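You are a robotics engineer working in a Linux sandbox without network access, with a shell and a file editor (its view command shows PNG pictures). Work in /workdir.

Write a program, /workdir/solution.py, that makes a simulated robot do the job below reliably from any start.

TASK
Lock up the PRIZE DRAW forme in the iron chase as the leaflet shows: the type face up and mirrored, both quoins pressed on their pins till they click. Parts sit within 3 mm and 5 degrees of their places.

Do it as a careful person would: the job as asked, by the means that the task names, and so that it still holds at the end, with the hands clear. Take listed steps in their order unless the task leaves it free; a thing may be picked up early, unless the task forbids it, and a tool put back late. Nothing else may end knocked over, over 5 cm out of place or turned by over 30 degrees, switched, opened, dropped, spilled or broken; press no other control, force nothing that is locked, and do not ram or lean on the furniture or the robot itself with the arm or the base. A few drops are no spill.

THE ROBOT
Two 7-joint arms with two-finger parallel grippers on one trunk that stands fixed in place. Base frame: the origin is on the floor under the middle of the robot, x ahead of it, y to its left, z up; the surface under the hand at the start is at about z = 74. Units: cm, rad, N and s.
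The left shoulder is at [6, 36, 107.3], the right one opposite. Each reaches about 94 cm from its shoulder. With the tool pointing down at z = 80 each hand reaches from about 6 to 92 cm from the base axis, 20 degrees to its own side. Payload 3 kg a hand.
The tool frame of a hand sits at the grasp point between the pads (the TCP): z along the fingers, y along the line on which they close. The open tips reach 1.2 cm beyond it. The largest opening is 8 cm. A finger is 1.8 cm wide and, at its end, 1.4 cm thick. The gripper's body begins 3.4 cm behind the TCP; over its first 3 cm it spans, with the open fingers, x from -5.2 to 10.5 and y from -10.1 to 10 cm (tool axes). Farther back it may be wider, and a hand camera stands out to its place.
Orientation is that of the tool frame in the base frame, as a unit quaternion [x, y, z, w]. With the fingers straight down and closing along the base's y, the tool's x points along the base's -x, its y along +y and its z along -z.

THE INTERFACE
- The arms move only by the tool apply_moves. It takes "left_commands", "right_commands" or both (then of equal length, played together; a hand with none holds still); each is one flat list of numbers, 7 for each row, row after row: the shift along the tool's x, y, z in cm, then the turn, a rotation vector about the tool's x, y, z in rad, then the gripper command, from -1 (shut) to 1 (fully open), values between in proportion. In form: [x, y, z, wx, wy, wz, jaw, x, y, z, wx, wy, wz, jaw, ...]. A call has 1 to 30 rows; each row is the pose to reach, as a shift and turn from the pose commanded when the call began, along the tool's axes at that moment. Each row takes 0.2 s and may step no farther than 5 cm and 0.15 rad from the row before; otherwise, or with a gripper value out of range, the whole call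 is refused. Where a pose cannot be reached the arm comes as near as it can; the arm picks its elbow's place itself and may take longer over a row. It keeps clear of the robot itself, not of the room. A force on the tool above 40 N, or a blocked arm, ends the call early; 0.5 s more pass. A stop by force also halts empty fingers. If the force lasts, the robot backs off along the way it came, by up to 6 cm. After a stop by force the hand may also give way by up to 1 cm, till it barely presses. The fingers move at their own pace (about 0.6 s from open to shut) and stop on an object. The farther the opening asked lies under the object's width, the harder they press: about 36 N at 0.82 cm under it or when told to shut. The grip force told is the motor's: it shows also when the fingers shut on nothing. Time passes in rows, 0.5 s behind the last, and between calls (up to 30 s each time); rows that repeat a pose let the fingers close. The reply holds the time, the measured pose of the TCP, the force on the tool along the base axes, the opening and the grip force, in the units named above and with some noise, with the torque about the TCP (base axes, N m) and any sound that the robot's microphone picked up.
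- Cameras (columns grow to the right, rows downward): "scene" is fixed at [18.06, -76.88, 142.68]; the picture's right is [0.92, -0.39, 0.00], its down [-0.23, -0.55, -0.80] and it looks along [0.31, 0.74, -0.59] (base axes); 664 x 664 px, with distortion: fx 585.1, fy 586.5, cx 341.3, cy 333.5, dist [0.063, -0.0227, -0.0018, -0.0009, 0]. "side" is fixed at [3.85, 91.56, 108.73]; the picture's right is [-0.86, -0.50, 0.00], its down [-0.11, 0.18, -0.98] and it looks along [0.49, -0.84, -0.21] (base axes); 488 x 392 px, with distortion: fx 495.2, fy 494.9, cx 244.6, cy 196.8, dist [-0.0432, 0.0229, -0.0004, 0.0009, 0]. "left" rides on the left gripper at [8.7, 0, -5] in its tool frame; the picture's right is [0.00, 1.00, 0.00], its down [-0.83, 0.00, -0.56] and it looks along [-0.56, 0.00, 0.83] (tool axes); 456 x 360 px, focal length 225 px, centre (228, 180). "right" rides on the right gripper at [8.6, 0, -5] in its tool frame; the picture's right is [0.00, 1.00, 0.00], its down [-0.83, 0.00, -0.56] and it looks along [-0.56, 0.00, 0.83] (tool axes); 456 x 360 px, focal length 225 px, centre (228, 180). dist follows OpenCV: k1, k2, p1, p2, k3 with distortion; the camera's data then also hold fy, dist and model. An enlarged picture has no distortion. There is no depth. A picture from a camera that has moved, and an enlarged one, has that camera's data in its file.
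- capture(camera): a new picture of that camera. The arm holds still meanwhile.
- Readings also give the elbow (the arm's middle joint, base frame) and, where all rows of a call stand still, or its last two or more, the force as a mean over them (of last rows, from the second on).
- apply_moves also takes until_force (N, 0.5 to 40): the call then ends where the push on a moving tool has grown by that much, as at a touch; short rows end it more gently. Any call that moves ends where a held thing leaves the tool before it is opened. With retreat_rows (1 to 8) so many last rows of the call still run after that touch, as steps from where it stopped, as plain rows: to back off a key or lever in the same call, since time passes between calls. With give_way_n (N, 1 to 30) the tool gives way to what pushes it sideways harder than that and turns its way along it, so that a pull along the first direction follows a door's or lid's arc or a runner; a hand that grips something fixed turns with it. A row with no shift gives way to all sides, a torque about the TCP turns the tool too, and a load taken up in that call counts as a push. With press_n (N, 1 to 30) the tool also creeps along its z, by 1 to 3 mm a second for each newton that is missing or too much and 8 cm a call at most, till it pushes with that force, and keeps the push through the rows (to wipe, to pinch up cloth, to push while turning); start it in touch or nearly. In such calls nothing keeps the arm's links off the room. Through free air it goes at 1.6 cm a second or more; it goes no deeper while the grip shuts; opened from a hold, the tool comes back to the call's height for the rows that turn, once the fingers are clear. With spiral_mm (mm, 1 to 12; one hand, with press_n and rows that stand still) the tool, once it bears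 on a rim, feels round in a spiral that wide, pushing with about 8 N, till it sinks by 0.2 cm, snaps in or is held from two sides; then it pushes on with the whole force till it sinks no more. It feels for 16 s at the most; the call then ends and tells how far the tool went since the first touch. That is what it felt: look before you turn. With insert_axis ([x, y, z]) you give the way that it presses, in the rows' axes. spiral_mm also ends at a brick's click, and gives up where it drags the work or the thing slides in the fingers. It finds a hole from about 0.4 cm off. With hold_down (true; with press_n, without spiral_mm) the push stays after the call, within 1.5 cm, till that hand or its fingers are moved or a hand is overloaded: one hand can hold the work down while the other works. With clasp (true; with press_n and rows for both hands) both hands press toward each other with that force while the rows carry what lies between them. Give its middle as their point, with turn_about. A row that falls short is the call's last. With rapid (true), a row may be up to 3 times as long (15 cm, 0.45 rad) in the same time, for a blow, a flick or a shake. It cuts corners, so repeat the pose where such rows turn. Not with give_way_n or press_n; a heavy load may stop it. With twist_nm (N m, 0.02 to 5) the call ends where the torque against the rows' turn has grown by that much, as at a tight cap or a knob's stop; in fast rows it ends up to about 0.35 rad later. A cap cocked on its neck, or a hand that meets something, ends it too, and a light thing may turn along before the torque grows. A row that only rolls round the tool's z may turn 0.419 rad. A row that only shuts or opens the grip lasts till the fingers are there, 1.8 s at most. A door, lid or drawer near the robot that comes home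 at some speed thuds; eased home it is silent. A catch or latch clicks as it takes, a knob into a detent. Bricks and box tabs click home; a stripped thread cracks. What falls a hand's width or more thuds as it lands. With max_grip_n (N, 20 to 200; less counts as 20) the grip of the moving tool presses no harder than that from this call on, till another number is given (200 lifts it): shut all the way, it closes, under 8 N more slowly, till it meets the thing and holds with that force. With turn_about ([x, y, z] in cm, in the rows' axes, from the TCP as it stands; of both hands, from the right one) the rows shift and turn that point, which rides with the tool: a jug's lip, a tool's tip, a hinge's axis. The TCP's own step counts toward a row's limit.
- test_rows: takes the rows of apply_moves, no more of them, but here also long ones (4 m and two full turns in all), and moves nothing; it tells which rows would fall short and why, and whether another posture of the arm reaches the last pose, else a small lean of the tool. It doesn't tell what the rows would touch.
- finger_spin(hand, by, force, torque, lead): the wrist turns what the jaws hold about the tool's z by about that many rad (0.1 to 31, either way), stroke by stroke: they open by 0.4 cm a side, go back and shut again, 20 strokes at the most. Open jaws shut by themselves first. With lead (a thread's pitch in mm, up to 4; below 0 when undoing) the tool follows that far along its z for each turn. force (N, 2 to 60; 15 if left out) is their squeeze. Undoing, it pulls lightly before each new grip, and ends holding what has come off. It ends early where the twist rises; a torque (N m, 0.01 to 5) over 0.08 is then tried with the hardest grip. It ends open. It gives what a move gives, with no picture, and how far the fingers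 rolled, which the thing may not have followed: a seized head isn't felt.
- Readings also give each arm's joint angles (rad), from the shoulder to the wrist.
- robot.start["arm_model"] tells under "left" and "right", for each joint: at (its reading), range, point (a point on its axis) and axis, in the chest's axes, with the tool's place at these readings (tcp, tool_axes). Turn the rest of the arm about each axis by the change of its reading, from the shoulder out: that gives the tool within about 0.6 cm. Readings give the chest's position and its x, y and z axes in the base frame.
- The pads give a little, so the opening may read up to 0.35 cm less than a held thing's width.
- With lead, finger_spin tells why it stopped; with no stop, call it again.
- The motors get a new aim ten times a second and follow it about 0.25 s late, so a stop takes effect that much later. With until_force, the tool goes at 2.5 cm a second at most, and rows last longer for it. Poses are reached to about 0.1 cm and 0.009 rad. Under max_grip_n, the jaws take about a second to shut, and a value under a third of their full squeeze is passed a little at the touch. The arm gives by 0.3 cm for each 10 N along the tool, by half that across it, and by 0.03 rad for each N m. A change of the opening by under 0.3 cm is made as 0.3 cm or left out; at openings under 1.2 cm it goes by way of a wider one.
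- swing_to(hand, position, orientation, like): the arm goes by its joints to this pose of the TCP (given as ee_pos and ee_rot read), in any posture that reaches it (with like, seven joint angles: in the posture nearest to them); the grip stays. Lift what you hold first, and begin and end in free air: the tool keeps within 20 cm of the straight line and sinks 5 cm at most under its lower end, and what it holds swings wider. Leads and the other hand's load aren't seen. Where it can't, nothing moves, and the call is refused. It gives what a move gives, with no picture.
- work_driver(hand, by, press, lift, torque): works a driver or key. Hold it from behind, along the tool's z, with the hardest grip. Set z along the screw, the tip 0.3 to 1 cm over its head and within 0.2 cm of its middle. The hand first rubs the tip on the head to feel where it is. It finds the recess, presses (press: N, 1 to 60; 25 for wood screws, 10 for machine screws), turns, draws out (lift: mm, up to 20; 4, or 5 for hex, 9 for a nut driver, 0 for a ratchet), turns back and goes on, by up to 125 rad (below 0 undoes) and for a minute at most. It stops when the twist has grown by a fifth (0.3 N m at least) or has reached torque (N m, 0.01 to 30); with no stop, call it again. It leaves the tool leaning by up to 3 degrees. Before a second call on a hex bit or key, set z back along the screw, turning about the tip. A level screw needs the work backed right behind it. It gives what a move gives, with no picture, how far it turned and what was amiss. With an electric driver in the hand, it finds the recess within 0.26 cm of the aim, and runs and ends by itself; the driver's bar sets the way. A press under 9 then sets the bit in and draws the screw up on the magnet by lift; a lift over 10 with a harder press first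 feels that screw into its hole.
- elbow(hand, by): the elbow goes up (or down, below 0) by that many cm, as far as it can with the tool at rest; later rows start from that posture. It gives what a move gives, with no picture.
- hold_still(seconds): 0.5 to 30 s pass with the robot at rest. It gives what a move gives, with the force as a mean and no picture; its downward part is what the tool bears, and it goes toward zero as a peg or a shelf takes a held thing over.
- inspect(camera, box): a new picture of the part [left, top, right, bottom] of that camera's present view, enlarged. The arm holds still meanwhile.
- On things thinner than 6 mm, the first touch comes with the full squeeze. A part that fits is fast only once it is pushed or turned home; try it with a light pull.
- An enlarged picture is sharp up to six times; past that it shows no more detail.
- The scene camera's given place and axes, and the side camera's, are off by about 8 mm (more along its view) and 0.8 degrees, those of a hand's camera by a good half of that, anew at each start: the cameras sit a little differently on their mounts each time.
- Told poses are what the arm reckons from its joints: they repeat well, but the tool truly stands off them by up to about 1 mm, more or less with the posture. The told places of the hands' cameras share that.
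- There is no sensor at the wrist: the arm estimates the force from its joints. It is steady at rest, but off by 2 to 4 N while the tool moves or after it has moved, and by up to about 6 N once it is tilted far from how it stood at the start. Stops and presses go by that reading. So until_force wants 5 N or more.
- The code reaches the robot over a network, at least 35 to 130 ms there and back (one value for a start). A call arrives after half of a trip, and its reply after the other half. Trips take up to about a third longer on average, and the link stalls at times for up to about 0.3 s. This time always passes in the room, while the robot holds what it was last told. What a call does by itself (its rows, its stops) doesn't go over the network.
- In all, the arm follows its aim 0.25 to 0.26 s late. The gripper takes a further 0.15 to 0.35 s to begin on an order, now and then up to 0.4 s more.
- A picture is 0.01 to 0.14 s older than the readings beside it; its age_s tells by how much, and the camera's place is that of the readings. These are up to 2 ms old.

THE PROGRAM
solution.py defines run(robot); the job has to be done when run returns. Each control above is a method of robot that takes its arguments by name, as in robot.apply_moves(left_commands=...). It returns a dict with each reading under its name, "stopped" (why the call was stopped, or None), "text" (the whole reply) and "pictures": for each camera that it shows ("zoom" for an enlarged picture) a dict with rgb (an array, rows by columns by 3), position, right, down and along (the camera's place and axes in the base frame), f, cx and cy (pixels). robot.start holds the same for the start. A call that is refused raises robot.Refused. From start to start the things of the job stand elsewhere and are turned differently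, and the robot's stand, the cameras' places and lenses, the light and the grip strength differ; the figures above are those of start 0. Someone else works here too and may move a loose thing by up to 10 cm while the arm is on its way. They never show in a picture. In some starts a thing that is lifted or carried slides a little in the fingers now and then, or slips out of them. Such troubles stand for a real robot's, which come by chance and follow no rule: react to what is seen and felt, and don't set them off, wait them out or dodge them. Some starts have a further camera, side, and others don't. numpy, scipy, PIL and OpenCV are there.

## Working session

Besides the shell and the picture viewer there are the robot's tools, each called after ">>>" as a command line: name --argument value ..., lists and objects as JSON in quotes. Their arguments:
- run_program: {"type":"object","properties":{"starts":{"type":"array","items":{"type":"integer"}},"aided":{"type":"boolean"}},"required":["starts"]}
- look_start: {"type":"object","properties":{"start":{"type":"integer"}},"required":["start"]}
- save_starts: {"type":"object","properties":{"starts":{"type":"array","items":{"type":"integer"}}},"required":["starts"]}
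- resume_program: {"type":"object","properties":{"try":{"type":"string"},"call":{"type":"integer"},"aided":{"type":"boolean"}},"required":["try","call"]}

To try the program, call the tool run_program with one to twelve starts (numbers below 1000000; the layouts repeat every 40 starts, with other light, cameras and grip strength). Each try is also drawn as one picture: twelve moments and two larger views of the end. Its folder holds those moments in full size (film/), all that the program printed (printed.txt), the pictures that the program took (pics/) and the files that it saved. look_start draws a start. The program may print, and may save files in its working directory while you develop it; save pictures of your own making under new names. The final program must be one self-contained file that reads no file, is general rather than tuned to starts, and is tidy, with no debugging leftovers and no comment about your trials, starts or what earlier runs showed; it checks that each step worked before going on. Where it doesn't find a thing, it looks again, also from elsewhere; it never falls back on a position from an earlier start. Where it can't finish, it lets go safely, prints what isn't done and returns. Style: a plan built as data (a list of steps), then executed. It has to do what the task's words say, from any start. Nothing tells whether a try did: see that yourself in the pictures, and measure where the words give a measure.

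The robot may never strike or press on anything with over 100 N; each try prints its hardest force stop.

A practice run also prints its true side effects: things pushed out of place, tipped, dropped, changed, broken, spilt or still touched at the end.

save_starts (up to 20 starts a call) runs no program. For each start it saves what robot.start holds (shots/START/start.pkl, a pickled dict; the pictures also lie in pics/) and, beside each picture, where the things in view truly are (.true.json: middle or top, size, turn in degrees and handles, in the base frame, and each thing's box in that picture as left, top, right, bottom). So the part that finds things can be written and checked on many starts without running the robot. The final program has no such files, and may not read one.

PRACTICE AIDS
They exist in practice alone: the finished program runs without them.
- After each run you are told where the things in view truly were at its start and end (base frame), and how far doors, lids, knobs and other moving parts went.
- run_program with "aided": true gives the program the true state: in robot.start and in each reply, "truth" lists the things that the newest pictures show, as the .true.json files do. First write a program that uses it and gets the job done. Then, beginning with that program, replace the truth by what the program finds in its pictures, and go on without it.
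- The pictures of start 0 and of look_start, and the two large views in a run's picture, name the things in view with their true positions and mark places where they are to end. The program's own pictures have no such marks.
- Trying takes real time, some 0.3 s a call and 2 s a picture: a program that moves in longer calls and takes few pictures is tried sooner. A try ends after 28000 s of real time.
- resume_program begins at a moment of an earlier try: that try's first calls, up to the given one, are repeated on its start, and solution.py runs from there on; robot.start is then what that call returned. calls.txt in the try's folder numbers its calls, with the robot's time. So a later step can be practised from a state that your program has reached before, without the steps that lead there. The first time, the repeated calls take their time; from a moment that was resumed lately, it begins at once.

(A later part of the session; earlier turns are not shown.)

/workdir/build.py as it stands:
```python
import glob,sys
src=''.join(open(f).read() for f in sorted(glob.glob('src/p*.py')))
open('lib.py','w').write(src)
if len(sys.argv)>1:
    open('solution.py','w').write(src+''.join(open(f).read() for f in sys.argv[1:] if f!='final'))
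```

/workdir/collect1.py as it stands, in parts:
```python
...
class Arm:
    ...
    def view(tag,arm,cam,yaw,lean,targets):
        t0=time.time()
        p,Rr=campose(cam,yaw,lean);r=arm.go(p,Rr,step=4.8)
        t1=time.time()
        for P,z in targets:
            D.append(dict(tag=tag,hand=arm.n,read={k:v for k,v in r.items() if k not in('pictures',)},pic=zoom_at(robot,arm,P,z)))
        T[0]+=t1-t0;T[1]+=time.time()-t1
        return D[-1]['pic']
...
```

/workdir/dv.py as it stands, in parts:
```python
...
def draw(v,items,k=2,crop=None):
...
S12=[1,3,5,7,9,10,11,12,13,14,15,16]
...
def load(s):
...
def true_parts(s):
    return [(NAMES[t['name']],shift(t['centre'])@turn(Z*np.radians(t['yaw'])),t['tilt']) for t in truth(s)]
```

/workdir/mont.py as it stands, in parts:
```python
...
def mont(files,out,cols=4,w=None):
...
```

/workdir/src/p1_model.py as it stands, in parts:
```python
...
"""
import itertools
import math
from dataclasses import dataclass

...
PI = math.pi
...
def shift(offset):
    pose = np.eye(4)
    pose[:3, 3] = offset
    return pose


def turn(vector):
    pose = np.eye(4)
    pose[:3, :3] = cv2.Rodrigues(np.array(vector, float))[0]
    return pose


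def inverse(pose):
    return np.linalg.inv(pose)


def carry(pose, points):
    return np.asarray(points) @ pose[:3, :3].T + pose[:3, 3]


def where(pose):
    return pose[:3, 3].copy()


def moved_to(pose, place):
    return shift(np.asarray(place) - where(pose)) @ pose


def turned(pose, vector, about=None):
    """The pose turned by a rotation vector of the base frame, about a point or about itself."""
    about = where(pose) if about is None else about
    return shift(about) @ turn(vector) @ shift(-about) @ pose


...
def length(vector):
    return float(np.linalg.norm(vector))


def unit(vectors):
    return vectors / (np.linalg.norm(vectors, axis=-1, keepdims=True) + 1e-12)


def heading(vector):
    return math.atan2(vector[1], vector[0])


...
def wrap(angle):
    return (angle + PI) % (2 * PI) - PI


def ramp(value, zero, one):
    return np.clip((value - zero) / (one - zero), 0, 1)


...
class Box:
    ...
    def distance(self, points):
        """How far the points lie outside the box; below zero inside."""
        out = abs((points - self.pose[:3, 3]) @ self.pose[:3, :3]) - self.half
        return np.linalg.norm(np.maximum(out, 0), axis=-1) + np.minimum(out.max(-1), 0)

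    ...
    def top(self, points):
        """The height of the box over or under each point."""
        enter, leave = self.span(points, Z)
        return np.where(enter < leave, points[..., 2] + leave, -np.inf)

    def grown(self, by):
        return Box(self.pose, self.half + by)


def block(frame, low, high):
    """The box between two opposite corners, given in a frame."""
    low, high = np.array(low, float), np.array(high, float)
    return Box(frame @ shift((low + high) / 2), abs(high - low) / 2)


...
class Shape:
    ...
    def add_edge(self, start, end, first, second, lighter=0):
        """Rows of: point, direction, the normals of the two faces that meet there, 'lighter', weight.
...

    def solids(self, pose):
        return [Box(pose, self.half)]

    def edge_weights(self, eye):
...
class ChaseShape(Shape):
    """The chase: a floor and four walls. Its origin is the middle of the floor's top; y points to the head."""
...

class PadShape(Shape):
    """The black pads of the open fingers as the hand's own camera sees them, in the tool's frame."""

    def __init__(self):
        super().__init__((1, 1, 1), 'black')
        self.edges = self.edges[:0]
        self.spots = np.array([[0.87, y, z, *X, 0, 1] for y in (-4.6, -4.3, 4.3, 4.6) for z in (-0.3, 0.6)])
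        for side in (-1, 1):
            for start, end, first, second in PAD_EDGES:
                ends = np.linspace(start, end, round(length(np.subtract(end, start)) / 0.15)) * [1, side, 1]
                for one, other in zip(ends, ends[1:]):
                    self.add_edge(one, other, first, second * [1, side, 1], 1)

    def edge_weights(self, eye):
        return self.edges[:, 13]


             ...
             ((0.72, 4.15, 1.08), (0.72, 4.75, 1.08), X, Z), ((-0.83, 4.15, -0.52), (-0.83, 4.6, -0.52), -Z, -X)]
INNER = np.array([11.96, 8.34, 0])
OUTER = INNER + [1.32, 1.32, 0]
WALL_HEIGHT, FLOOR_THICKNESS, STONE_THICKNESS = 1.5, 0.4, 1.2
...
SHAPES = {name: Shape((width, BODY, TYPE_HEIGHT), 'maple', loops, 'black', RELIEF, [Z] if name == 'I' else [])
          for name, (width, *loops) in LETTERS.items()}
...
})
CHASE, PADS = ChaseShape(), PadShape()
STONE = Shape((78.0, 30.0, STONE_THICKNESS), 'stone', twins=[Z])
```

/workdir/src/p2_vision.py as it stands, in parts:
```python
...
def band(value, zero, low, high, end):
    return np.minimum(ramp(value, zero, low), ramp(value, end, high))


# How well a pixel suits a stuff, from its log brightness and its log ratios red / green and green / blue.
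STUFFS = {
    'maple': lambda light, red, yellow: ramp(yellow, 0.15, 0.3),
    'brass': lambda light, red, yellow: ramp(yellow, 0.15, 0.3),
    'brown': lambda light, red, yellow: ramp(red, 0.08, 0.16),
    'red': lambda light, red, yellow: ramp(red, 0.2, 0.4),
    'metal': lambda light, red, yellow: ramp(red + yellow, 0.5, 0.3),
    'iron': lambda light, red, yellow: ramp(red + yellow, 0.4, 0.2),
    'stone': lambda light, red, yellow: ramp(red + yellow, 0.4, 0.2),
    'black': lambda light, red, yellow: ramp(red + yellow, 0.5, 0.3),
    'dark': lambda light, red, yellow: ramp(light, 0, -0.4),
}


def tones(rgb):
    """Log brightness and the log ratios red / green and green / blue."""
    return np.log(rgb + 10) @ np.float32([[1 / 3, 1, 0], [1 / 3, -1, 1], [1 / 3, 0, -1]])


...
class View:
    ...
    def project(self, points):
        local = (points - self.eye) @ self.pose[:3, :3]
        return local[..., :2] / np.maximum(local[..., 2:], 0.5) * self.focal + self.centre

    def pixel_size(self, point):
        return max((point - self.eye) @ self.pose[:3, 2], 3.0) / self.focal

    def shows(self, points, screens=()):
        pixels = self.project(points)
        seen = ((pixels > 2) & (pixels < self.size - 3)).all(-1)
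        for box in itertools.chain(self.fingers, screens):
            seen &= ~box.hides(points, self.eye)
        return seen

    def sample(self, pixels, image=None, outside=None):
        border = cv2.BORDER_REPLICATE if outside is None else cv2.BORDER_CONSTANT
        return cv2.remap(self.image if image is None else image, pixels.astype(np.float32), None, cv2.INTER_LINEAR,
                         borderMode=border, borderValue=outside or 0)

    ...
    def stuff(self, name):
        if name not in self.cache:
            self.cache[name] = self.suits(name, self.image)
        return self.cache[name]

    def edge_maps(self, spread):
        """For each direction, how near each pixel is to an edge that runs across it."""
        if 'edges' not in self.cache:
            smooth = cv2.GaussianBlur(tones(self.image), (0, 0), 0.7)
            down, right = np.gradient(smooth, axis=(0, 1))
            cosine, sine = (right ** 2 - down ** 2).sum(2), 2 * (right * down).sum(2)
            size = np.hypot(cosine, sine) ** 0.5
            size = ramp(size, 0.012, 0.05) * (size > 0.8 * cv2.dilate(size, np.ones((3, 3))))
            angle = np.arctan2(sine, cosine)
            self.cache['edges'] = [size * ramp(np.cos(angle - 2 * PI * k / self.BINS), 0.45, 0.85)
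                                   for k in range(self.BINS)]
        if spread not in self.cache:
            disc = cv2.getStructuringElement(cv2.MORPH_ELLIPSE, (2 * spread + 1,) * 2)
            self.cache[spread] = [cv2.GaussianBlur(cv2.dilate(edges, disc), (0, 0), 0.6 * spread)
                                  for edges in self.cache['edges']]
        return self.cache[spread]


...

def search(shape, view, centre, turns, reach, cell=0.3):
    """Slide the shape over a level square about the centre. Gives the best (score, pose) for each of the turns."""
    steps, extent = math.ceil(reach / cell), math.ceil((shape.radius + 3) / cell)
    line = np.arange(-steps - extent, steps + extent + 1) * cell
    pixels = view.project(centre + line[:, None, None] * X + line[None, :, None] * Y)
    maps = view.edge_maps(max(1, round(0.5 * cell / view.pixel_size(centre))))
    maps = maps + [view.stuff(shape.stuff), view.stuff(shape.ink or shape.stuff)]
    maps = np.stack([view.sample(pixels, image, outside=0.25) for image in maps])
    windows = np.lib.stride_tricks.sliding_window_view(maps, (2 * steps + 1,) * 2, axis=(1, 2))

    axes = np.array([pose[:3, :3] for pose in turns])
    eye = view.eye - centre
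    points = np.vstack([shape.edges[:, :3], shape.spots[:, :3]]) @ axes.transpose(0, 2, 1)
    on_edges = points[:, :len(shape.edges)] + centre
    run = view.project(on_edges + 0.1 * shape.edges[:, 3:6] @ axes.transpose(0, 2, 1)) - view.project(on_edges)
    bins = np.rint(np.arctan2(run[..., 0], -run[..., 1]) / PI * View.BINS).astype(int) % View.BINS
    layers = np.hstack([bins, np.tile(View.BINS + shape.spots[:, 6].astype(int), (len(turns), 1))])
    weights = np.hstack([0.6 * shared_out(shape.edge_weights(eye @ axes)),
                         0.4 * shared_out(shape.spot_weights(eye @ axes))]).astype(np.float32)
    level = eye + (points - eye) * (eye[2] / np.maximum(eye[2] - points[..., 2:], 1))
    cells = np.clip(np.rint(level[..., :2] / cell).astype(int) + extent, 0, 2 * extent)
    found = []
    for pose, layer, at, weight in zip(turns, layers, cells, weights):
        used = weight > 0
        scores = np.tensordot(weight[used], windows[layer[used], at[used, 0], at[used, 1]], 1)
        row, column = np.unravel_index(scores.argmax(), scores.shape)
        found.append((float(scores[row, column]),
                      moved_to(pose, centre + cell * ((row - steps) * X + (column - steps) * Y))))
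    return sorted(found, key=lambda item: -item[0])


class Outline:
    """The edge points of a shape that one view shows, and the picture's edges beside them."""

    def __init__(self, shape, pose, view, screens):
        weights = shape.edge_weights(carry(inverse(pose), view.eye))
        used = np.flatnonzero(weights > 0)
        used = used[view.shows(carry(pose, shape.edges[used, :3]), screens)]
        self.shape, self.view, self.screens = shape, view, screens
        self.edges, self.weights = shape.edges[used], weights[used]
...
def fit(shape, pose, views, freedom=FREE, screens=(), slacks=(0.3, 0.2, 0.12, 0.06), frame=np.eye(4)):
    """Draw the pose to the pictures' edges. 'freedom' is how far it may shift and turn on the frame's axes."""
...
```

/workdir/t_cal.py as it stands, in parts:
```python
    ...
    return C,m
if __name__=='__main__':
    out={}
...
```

View /workdir/v/a.png

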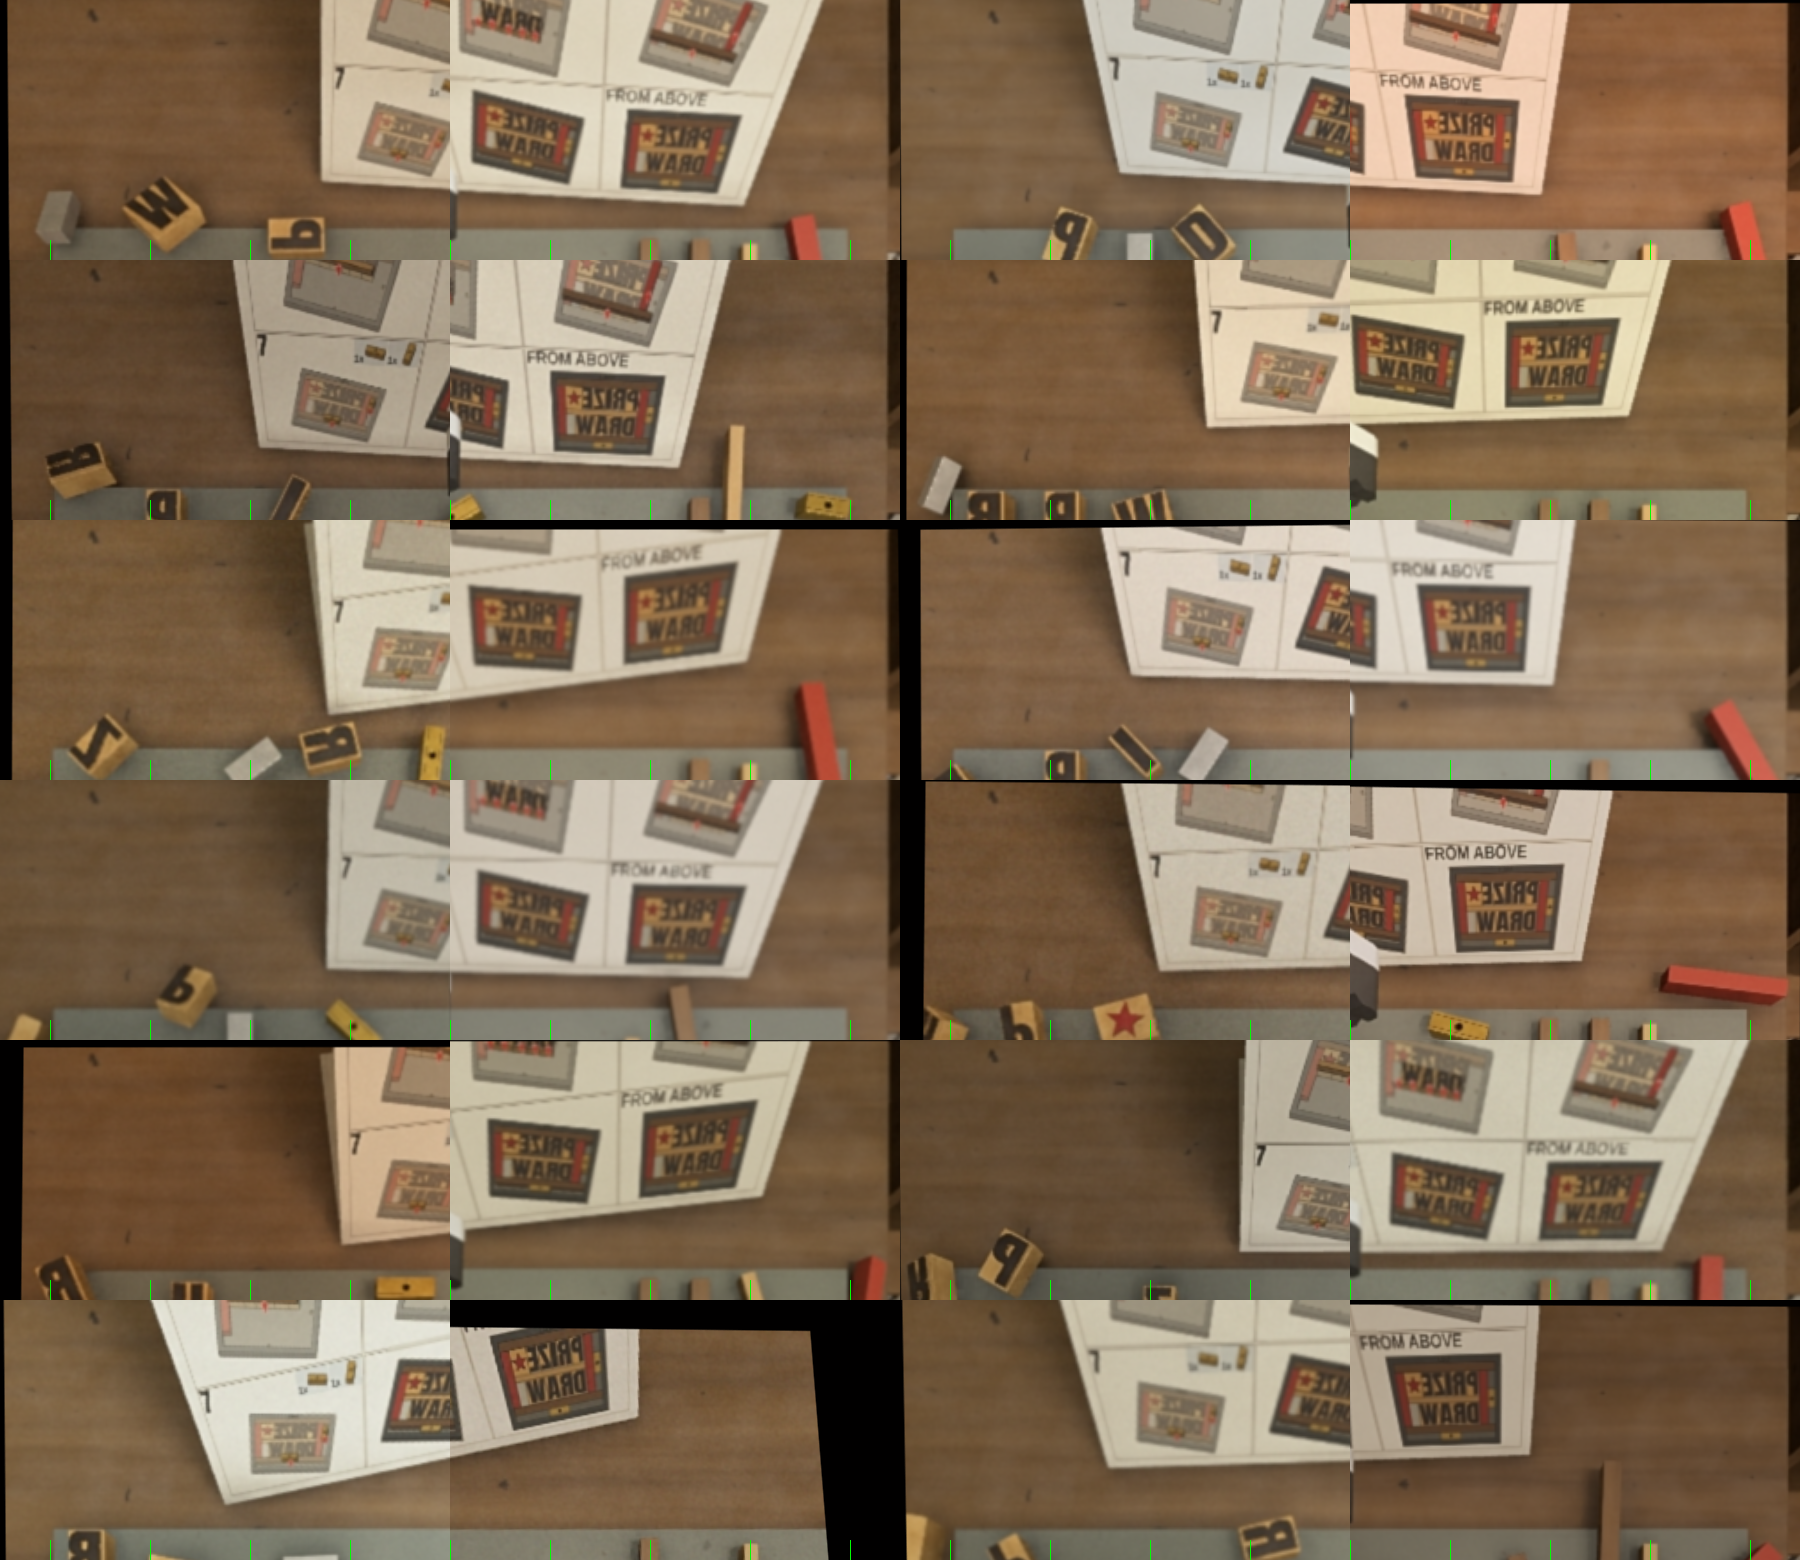

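```bash
cd /workdir && python3 - <<'E'
s=open('src/p1_model.py').read()
a=s.index("class PadShape");b=s.index("INNER = np.array")
s=s[:a]+'''class Pattern(Shape):
    """Borders between two stuffs, each as (start, end, normal, way out of the first stuff), and their mirror image."""

    def __init__(self, size, stuff, beside, borders, mirror, margin, lighter=0):
        super().__init__(size, stuff, ink=beside)
        self.edges, self.spots = self.edges[:0], self.spots[:0]
        for start, end, normal, out in np.vstack([borders, np.array(borders) * (1 - 2 * mirror)]):
            ends = np.linspace(start, end, int(np.clip(1.5 * length(end - start) / margin, 2, 10)))
            for one, other in zip(ends, ends[1:]):
                self.add_edge(one, other, normal, out, lighter)
                rows = [np.r_[(one + other) / 2 + side * margin * out, normal, side > 0, 1] for side in (-1, 1)]
                self.spots = np.vstack([self.spots, rows if beside else rows[:1]])

    def edge_weights(self, eye):
        return self.edges[:, 13] * np.ones_like(eye[..., :1])


'''+s[b:]
a=s.index("CHASE, PADS =")
s=s[:a]+'''CHASE = ChaseShape()
STONE = Pattern((78.0, 30.86, 0.1), 'iron', 'brown', mirror=X, margin=1.0, borders=[
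    ((0, -15.43, 0), (39, -15.43, 0), Z, -Y), ((39, -15.43, 0), (39, 15.43, 0), Z, X),
    ((39, 15.43, 0), (0, 15.43, 0), Z, Y)])
LEAFLET = Pattern((42.2, 20.0, 0.1), 'paper', 'brown', mirror=X, margin=0.6, lighter=-1, borders=[
    ((0, 0, 0), (21.1, 0, 0), Z, -Y), ((21.1, 0, 0), (21.1, 6, 0), Z, X)])
LEAFLET_SLOPE, LEAFLET_HEIGHT = 1.05, 32.0
# The black pads of the open fingers as the hand's own camera sees them, in the tool's frame.
PADS = Pattern((2, 10, 2), 'black', None, mirror=Y, margin=0.2, lighter=1, borders=[
    ((0.87, 4.875, -0.45), (0.87, 4.875, 0.8), X, Y), ((-0.6, 4.71, -0.58), (0.65, 4.71, -0.58), -Z, Y),
    ((0.72, 4.15, 1.08), (0.72, 4.75, 1.08), X, Z), ((-0.83, 4.15, -0.52), (-0.83, 4.6, -0.52), -Z, -X)])
'''
open('src/p1_model.py','w').write(s)
s=open('src/p2_vision.py').read()
a=s.index("STUFFS = {");b=s.index("def tones")
s=s[:a]+'''STUFFS = {
    'maple': lambda light, red, yellow: (ramp(yellow, 0.09, 0.18) * ramp(red, 0.02, 0.07)
                                         * band(yellow - red + 0.2 * light, -0.03, 0.05, 0.38, 0.6)),
    'brass': lambda light, red, yellow: np.maximum(ramp(yellow - red, 0.12, 0.3), 0.8 * ramp(light, 0.55, 0.75)),
    'brown': lambda light, red, yellow: band(red, 0.06, 0.11, 0.3, 0.4) * ramp(yellow - red + 0.2 * light, 0.17, 0.09),
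    'red': lambda light, red, yellow: ramp(red - 0.5 * yellow, 0.17, 0.3),
    'metal': lambda light, red, yellow: ramp(red + yellow, 0.27, 0.16),
    'iron': lambda light, red, yellow: ramp(red + yellow, 0.2, 0.1),
    'paper': lambda light, red, yellow: ramp(red, 0.12, 0.07) * ramp(light, 0.2, 0.4),
    'black': lambda light, red, yellow: ramp(red + yellow, 0.34, 0.22),
    'dark': lambda light, red, yellow: ramp(light, 0, -0.4),
}


'''+s[b:]
open('src/p2_vision.py','w').write(s)
E
cat > t_bench.py <<'E'
from dv import *
out={}
for s in S12:
    C,V=load(s);W=[v for v in V if v.focal<300 and v.eye[2]>105]
    t=time.time()
    _,S=search(STONE,V[0],where(C)-.4*Z,[turned(C,Z*a) for a in np.radians(np.arange(-20,21,2))],8,.5)[0]
    sc,S=fit(STONE,S,W,(1,1,1e-3,1e-4,1e-4,.1),slacks=(.6,.4,.2,.1))
    _,L=search(LEAFLET,V[6],carry(S,[0,21,-1.2]),[turned(S@turn(X*LEAFLET_SLOPE),Z*a) for a in np.radians(np.arange(-24,25,2))],14,.5)[0]
    sl,L=fit(LEAFLET,L,W,(1,1,1e-3,.1,.1,.1),slacks=(.6,.4,.2,.1))
    R=inverse(C)@L
    print(s,round(sc,2),where(inverse(C)@S),round(sl,2),where(R),heading(R[:3,0]).__round__(3),math.asin(R[2,1]).__round__(3),round(time.time()-t,2))
    out[s]=S,L
pickle.dump(out,open('bench.pkl','wb'))
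E
python3 build.py && python3 t_cal.py | cut -c1-70 && python3 t_bench.py
```

```text
0 
1 0.64 [-0.019  1.152 -0.4  ] 0.85 [ 8.15  20.549 -1.6  ] -0.051 1.103 0.13
3 0.57 [ 0.059  1.191 -0.4  ] 0.91 [-2.014 21.665 -1.6  ] -0.059 1.099 0.12
5 0.51 [ 0.159  1.234 -0.4  ] 0.82 [ 1.903 20.182 -1.6  ] -0.036 1.098 0.12
7 0.64 [-0.067  1.187 -0.4  ] 0.93 [ 6.723 23.865 -1.6  ] 0.028 1.085 0.17
9 0.58 [-0.018  1.193 -0.4  ] 0.95 [ 8.584 23.17  -1.6  ] 0.124 1.092 0.17
10 0.56 [-0.099  1.172 -0.4  ] 0.88 [-0.793 24.029 -1.6  ] -0.014 1.047 0.18
11 0.53 [-0.046  1.211 -0.4  ] 0.95 [ 8.683 20.689 -1.6  ] -0.016 1.124 0.18
12 0.61 [ 0.04  1.19 -0.4 ] 0.91 [ 2.013 21.489 -1.6  ] 0.029 1.082 0.15
13 0.53 [ 0.131  1.164 -0.4  ] 0.86 [10.061 21.972 -1.6  ] 0.112 1.096 0.16
14 0.7 [-0.133  1.209 -0.4  ] 0.92 [ 9.873 18.923 -1.6  ] 0.003 1.118 0.19
15 0.66 [-0.004  1.186 -0.4  ] 0.85 [-1.865 23.933 -1.6  ] 0.214 1.068 0.19
16 0.63 [-0.015  1.182 -0.4  ] 0.16 [ 2.545 17.896 -1.6  ] 0.003 1.069 0.18Traceback (most recent call last):
  File "/workdir/t_cal.py", line 48, in <module>
    print(s,end=' ');out[s]=calib(V)
                            ~~~~~^^^
  File "/workdir/t_cal.py", line 40, in calib
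    row+=[np.median(d[i]) for i in(P[:,0]>.86,abs(P[:,2]-PAD_EDGES[1][0][2])<1e-6,P[:,2]>.95,P[:,0]<-.65)]
                                                         ^^^^^^^^^
NameError: name 'PAD_EDGES' is not defined
```

```bash
cd /workdir && sed -i 's/PAD_EDGES\[1\]\[0\]\[2\]/-.58/' t_cal.py && python3 - <<'E'
s=open('src/p1_model.py').read()
s=s.replace("LEAFLET_SLOPE, LEAFLET_HEIGHT = 1.05, 32.0","LEAFLET_SLOPE, LEAFLET_HEIGHT = 1.09, 32.0")
s=s.replace('''    def solids(self, pose):
        return [Box(pose, self.half)]
''','''    @functools.cache
    def attitudes(self, ups):
        """All ways to lie with one of these directions of the shape upward."""
        ups = {max(tuple(np.rint(twin[:3, :3] @ up)) for twin in self.twins) for up in ups}
        leans = [turn(Rotation.align_vectors([Z], [unit(np.array(up))])[0].as_rotvec()) for up in sorted(ups)]
        angles = np.linspace(0, 2 * PI, 4 * math.ceil(3 * self.radius), endpoint=False)
        return np.array([turn(angle * Z) @ lean for lean in leans for angle in angles])
''').replace("import itertools","import functools\nimport itertools")
open('src/p1_model.py','w').write(s)
s=open('src/p2_vision.py').read()
s=s.replace("ramp(light, 0.2, 0.4),","ramp(light, 0.0, 0.25),")
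s=s.replace('''def search(shape, view, centre, turns, reach, cell=0.3):
    """Slide the shape over a level square about the centre. Gives the best (score, pose) for each of the turns."""''','''def search(shape, view, centre, turns, reach, cell=0.3, count=3):
    """Slide the shape, in each of the turns, over a level square about the centre. Gives the best (score, pose)."""''')
s=s.replace("    axes = np.array([pose[:3, :3] for pose in turns])\n","    axes = np.array(turns)[:, :3, :3]\n")
a=s.index("    found = []\n    for pose, layer");b=s.index("class Outline")
s=s[:a]+'''    found = []
    for pose, layer, at, weight in zip(turns, layers, cells, weights):
        used = np.flatnonzero(weight)
        scores = weight[used] @ windows[layer[used], at[used, 0], at[used, 1]].reshape(len(used), -1)
        found.append((float(scores.max()), pose, divmod(int(scores.argmax()), 2 * steps + 1)))
    found.sort(key=lambda item: -item[0])
    return [(score, moved_to(pose, centre + cell * ((row - steps) * X + (column - steps) * Y)))
            for score, pose, (row, column) in found[:count]]


'''+s[b:]
open('src/p2_vision.py','w').write(s)
E
cat > src/p3_bench.py <<'E'


# ---------------------------------------------------------------- what is known of the bench

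STOCK = Counter(list(SHAPES) + ['R', 'long bar', 'short bar'])
FACE_UP = ((0, 0, 2),)
ANY_WAY_UP = tuple(up for up in itertools.product(range(-2, 3), range(-2, 3), range(3))
                   if sorted(map(abs, up))[1:] in ([0, 2], [1, 2])) + ((0, 0, -2),)
SURE, LIKELY = 0.6, 0.33


@dataclass(eq=False)
class Part:
    kind: str
    pose: np.ndarray
    score: float = 0.0

    @property
    def shape(self):
        return SHAPES[self.kind]

    @property
    def box(self):
        return Box(self.pose, self.shape.half)

    @property
    def skin(self):
        return carry(self.pose, self.shape.skin)

    def clashes(self, other):
        return (length(where(self.pose) - where(other.pose)) < self.shape.radius + other.shape.radius
                and other.box.distance(carry(self.pose, 0.6 * self.shape.skin)).min() < -0.15)


class Bench:
    """The chase, the stone under it, the leaflet and the parts. The origin of the stone is the middle of its top."""

    def __init__(self):
        self.chase = self.stone = self.leaflet = None
        self.loose, self.forme = [], []

    def move_chase(self, pose):
        for part in self.forme:
            part.pose = pose @ inverse(self.chase) @ part.pose
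        self.chase = pose

    def table(self):
        return block(self.stone, (-70, -STONE.half[1] - 3.4, -STONE_THICKNESS - 4),
                     (STONE.half[0] + 4.8, 45, -STONE_THICKNESS))

    def slab(self):
        return block(self.stone, -STONE.half * [1, 1, 0], STONE.half * [1, 1, 0] - STONE_THICKNESS * Z)

    def stand(self):
        return block(self.leaflet, (-LEAFLET.half[0], 0, 0), (LEAFLET.half[0], LEAFLET_HEIGHT, -18))

    def supports(self):
        return [self.table(), self.slab()] + CHASE.solids(self.chase) + [part.box for part in self.forme]

    def solids(self, but=None):
        """Everything that a hand or a carried part could hit, or that could hide something."""
        parts = [part.box for part in self.loose + self.forme if part is not but]
        return [self.table(), self.slab(), self.stand()] + CHASE.solids(self.chase) + parts

    def screens(self, part):
        return [box.grown(-0.08) for box in near(self.solids(part), where(part.pose), part.shape.radius + 4)]

    def recognise(self, kind, views, centre, ups, reach=1.6, count=2):
        """The likeliest ways for a part of this kind to rest near the centre."""
        shape, found = SHAPES[kind], []
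        supports = near(self.supports(), centre, shape.radius + reach + 4)
        screens = [box.grown(-0.08) for box in supports]
        for hint, pose in search(shape, views[0], centre, shape.attitudes(ups), reach, count=count):
            if hint > 0.55:
                ray = where(pose) - views[0].eye
                pose = shift(ray / -ray[2] * np.clip(height_over(carry(pose, shape.skin), supports), -3, 3)) @ pose
                score, pose = fit(shape, pose, views, screens=screens)
                afloat = abs(height_over(carry(pose, shape.skin), [box.grown([-0.15, -0.15, 0]) for box in supports]))
                found.append(Part(kind, pose, score * ramp(afloat, 2.0, 0.4)))
        return found

    def discover(self, views, places):
        """Add the parts that the views show near these places and that are still unaccounted for."""
        found = []
        for ups, enough in ((FACE_UP, SURE), (ANY_WAY_UP, LIKELY)):
            taken = [self.stand()] + [part.box for part in self.loose + self.forme]
            for place in places:
                best = sorted(views, key=lambda view: -view.merit(place))[:3]
                if best[0].merit(place) > 0 and not near(taken, place, 0.3):
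                    for kind in self.missing():
                        if best[0].hints_at(SHAPES[kind].stuff, place):
                            found += self.recognise(kind, best, place, ups)
            for part in sorted(found, key=lambda part: -part.score):
                if part.score > enough and part.kind in self.missing():
                    if not any(part.clashes(other) for other in self.loose + self.forme):
                        self.loose.append(part)
        return found

    def missing(self):
        return STOCK - Counter(part.kind for part in self.loose + self.forme)

    def places(self):
        """A grid over the stone and round it, at the height of a part's middle."""
        return carry(self.stone, [(x, y, 0.7) for x in range(-51, 46, 3) for y in range(-18, 28, 3)])


def near(boxes, point, reach):
    return [box for box in boxes if box.distance(point) < reach]


def height_over(points, boxes):
    """How far the points could sink together before one of them meets a box's top."""
    return min([(points[:, 2] - box.top(points)).min() for box in boxes], default=np.inf)
E
python3 - <<'E'
s=open('/workdir/src/p2_vision.py').read()
s=s.replace('''    def edge_maps(self''','''    def merit(self, point):
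        """How good a look the view gives at the surroundings of a point."""
        seen = self.shows(point + 2.5 * np.array([0 * X, X, -X, Y, -Y]))
        return seen[0] * seen.mean() ** 3 / self.pixel_size(point)

    def hints_at(self, stuff, point):
        """Is there some of the stuff near the point, and some edge?"""
        line = np.arange(-2.0, 2.1, 0.2)
        pixels = self.project(point + line[:, None, None] * X + line[None, :, None] * Y)
        edges = max(self.sample(pixels, edges).mean() for edges in self.edge_maps(2))
        return self.sample(pixels, self.stuff(stuff)).mean() > 0.08 and edges > 0.03

    def edge_maps(self''')
open('/workdir/src/p2_vision.py','w').write(s)
s=open('/workdir/src/p1_model.py').read()
s=s.replace("from dataclasses","from collections import Counter\nfrom dataclasses")
open('/workdir/src/p1_model.py','w').write(s)
E
cat > t_det.py <<'E'
from dv import *
def report(s,B,found=()):
    T=true_parts(s);out=[];ok=[]
    for n,P,tilt in T:
        c=[p for p in B.loose if length(where(p.pose)-where(P))<1.5]
        p=c[0] if c else None
        if p:
            tl=np.degrees(np.arccos(np.clip(p.pose[2,2] if len(p.shape.twins)<4 else abs(p.pose[2,2]),-1,1)));e=where(p.pose)-where(P)
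            dy=np.degrees(wrap((heading(p.pose[:3,0])-heading(P[:3,0]))*min(2,len(p.shape.twins))))
            if p.kind==n and length(e)<.35 and abs(tl-tilt)<5 and(abs(dy)<10 or tilt>60): ok.append(p.score);continue
            out.append(f'{n}({tilt})->{p.kind} {p.score:.2f} e{length(e):.2f} t{tl:.0f} y{dy:.0f}')
        else: out.append(f'{n}({tilt}) MISSED {max([p.score for p in found if p.kind==n and length(where(p.pose)-where(P))<1],default=0):.2f}')
    ex=[f'{p.kind} {p.score:.2f}' for p in B.loose if all(length(where(p.pose)-where(P))>=1.5 for n,P,t in T)]
    return f'{s} ok{len(ok)} {np.percentile(ok,[0,50]).round(2)} {out} extra {ex}'
def one(s):
    C,V=load(s);V=[v for v in V if v.tag!='first']
    B=Bench();B.chase=C;B.stone,B.leaflet=pickle.load(open('bench.pkl','rb'))[s]
    t=time.time();found=B.discover(V,B.places())
    mont([draw(v,[(p.shape,p.pose,f'{p.kind} {p.score:.2f}') for p in B.loose]) for v in V if v.focal>300],f'v/det{s}.png',3,660)
    pickle.dump(B,open(f'v/B{s}.pkl','wb'))
    return report(s,B,found)+f' {time.time()-t:.0f}s'
if __name__=='__main__':
    from multiprocessing import Pool
    cv2.setNumThreads(1)
    for r in Pool(2).imap(one,[int(a) for a in sys.argv[1:]] or S12): print(r,flush=True)
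E
python3 build.py && python3 t_cal.py | cut -c1-60 && python3 t_bench.py | tail -1 && python3 t_det.py 1 14
```

```text
0 3 0.84 [49.947  4.055 75.564] [49.951  4.054 75.573] 0.000
1 6 0.71 [49.973  3.976 75.65 ] [49.985  3.969 75.623] -0.00
3 5 0.75 [55.073 13.976 75.789] [55.073 13.981 75.652] 0.001
5 6 0.82 [55.009  4.011 75.759] [54.987  4.008 75.68 ] 0.002
7 6 0.73 [49.932  3.959 75.651] [49.932  3.955 75.601] 0.001
9 6 0.68 [59.984  4.01  75.653] [59.977  4.01  75.576] -0.00
10 6 0.68 [59.99  13.955 75.72 ] [59.989 13.966 75.615] 0.00
11 6 0.59 [50.005  3.936 75.714] [50.002  3.938 75.623] -0.0
12 6 0.65 [65.072  4.045 75.745] [65.08   4.031 75.653] -0.0
13 4 0.42 [64.978  4.011 75.846] [64.987  4.024 75.632] 0.00
14 6 0.7 [60.019 14.023 75.794] [60.005 14.023 75.671] -0.00
15 6 0.79 [69.998  8.883 75.777] [69.99   8.893 75.61 ] 0.00
16 6 0.62 [60.067  3.997 75.775] [60.057  3.987 75.661] -0.0
[ 0.04   0.113 -0.085  0.215  0.004  0.002  0.007  0.   ] [0
16 0.63 [-0.014  1.182 -0.4  ] 0.16 [ 2.548 17.898 -1.6  ] 0.003 1.078 0.15
1 ok14 [0.51 0.69] ['Z(21)->Z 0.52 e0.45 t21 y180', 'long bar(0) MISSED 0.64'] extra ['long bar 0.65', 'long quoin 0.59', 'short quoin 0.41'] 153s
14 ok12 [0.59 0.79] ['R(90)->Z 0.77 e0.27 t85 y-2', 'Z(0) MISSED 0.59', 'D(0)->D 0.63 e0.50 t4 y-0', 'quad(90) MISSED 0.00'] extra ['short quoin 0.68', 'long quoin 0.76', 'quad 0.56'] 103s
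```

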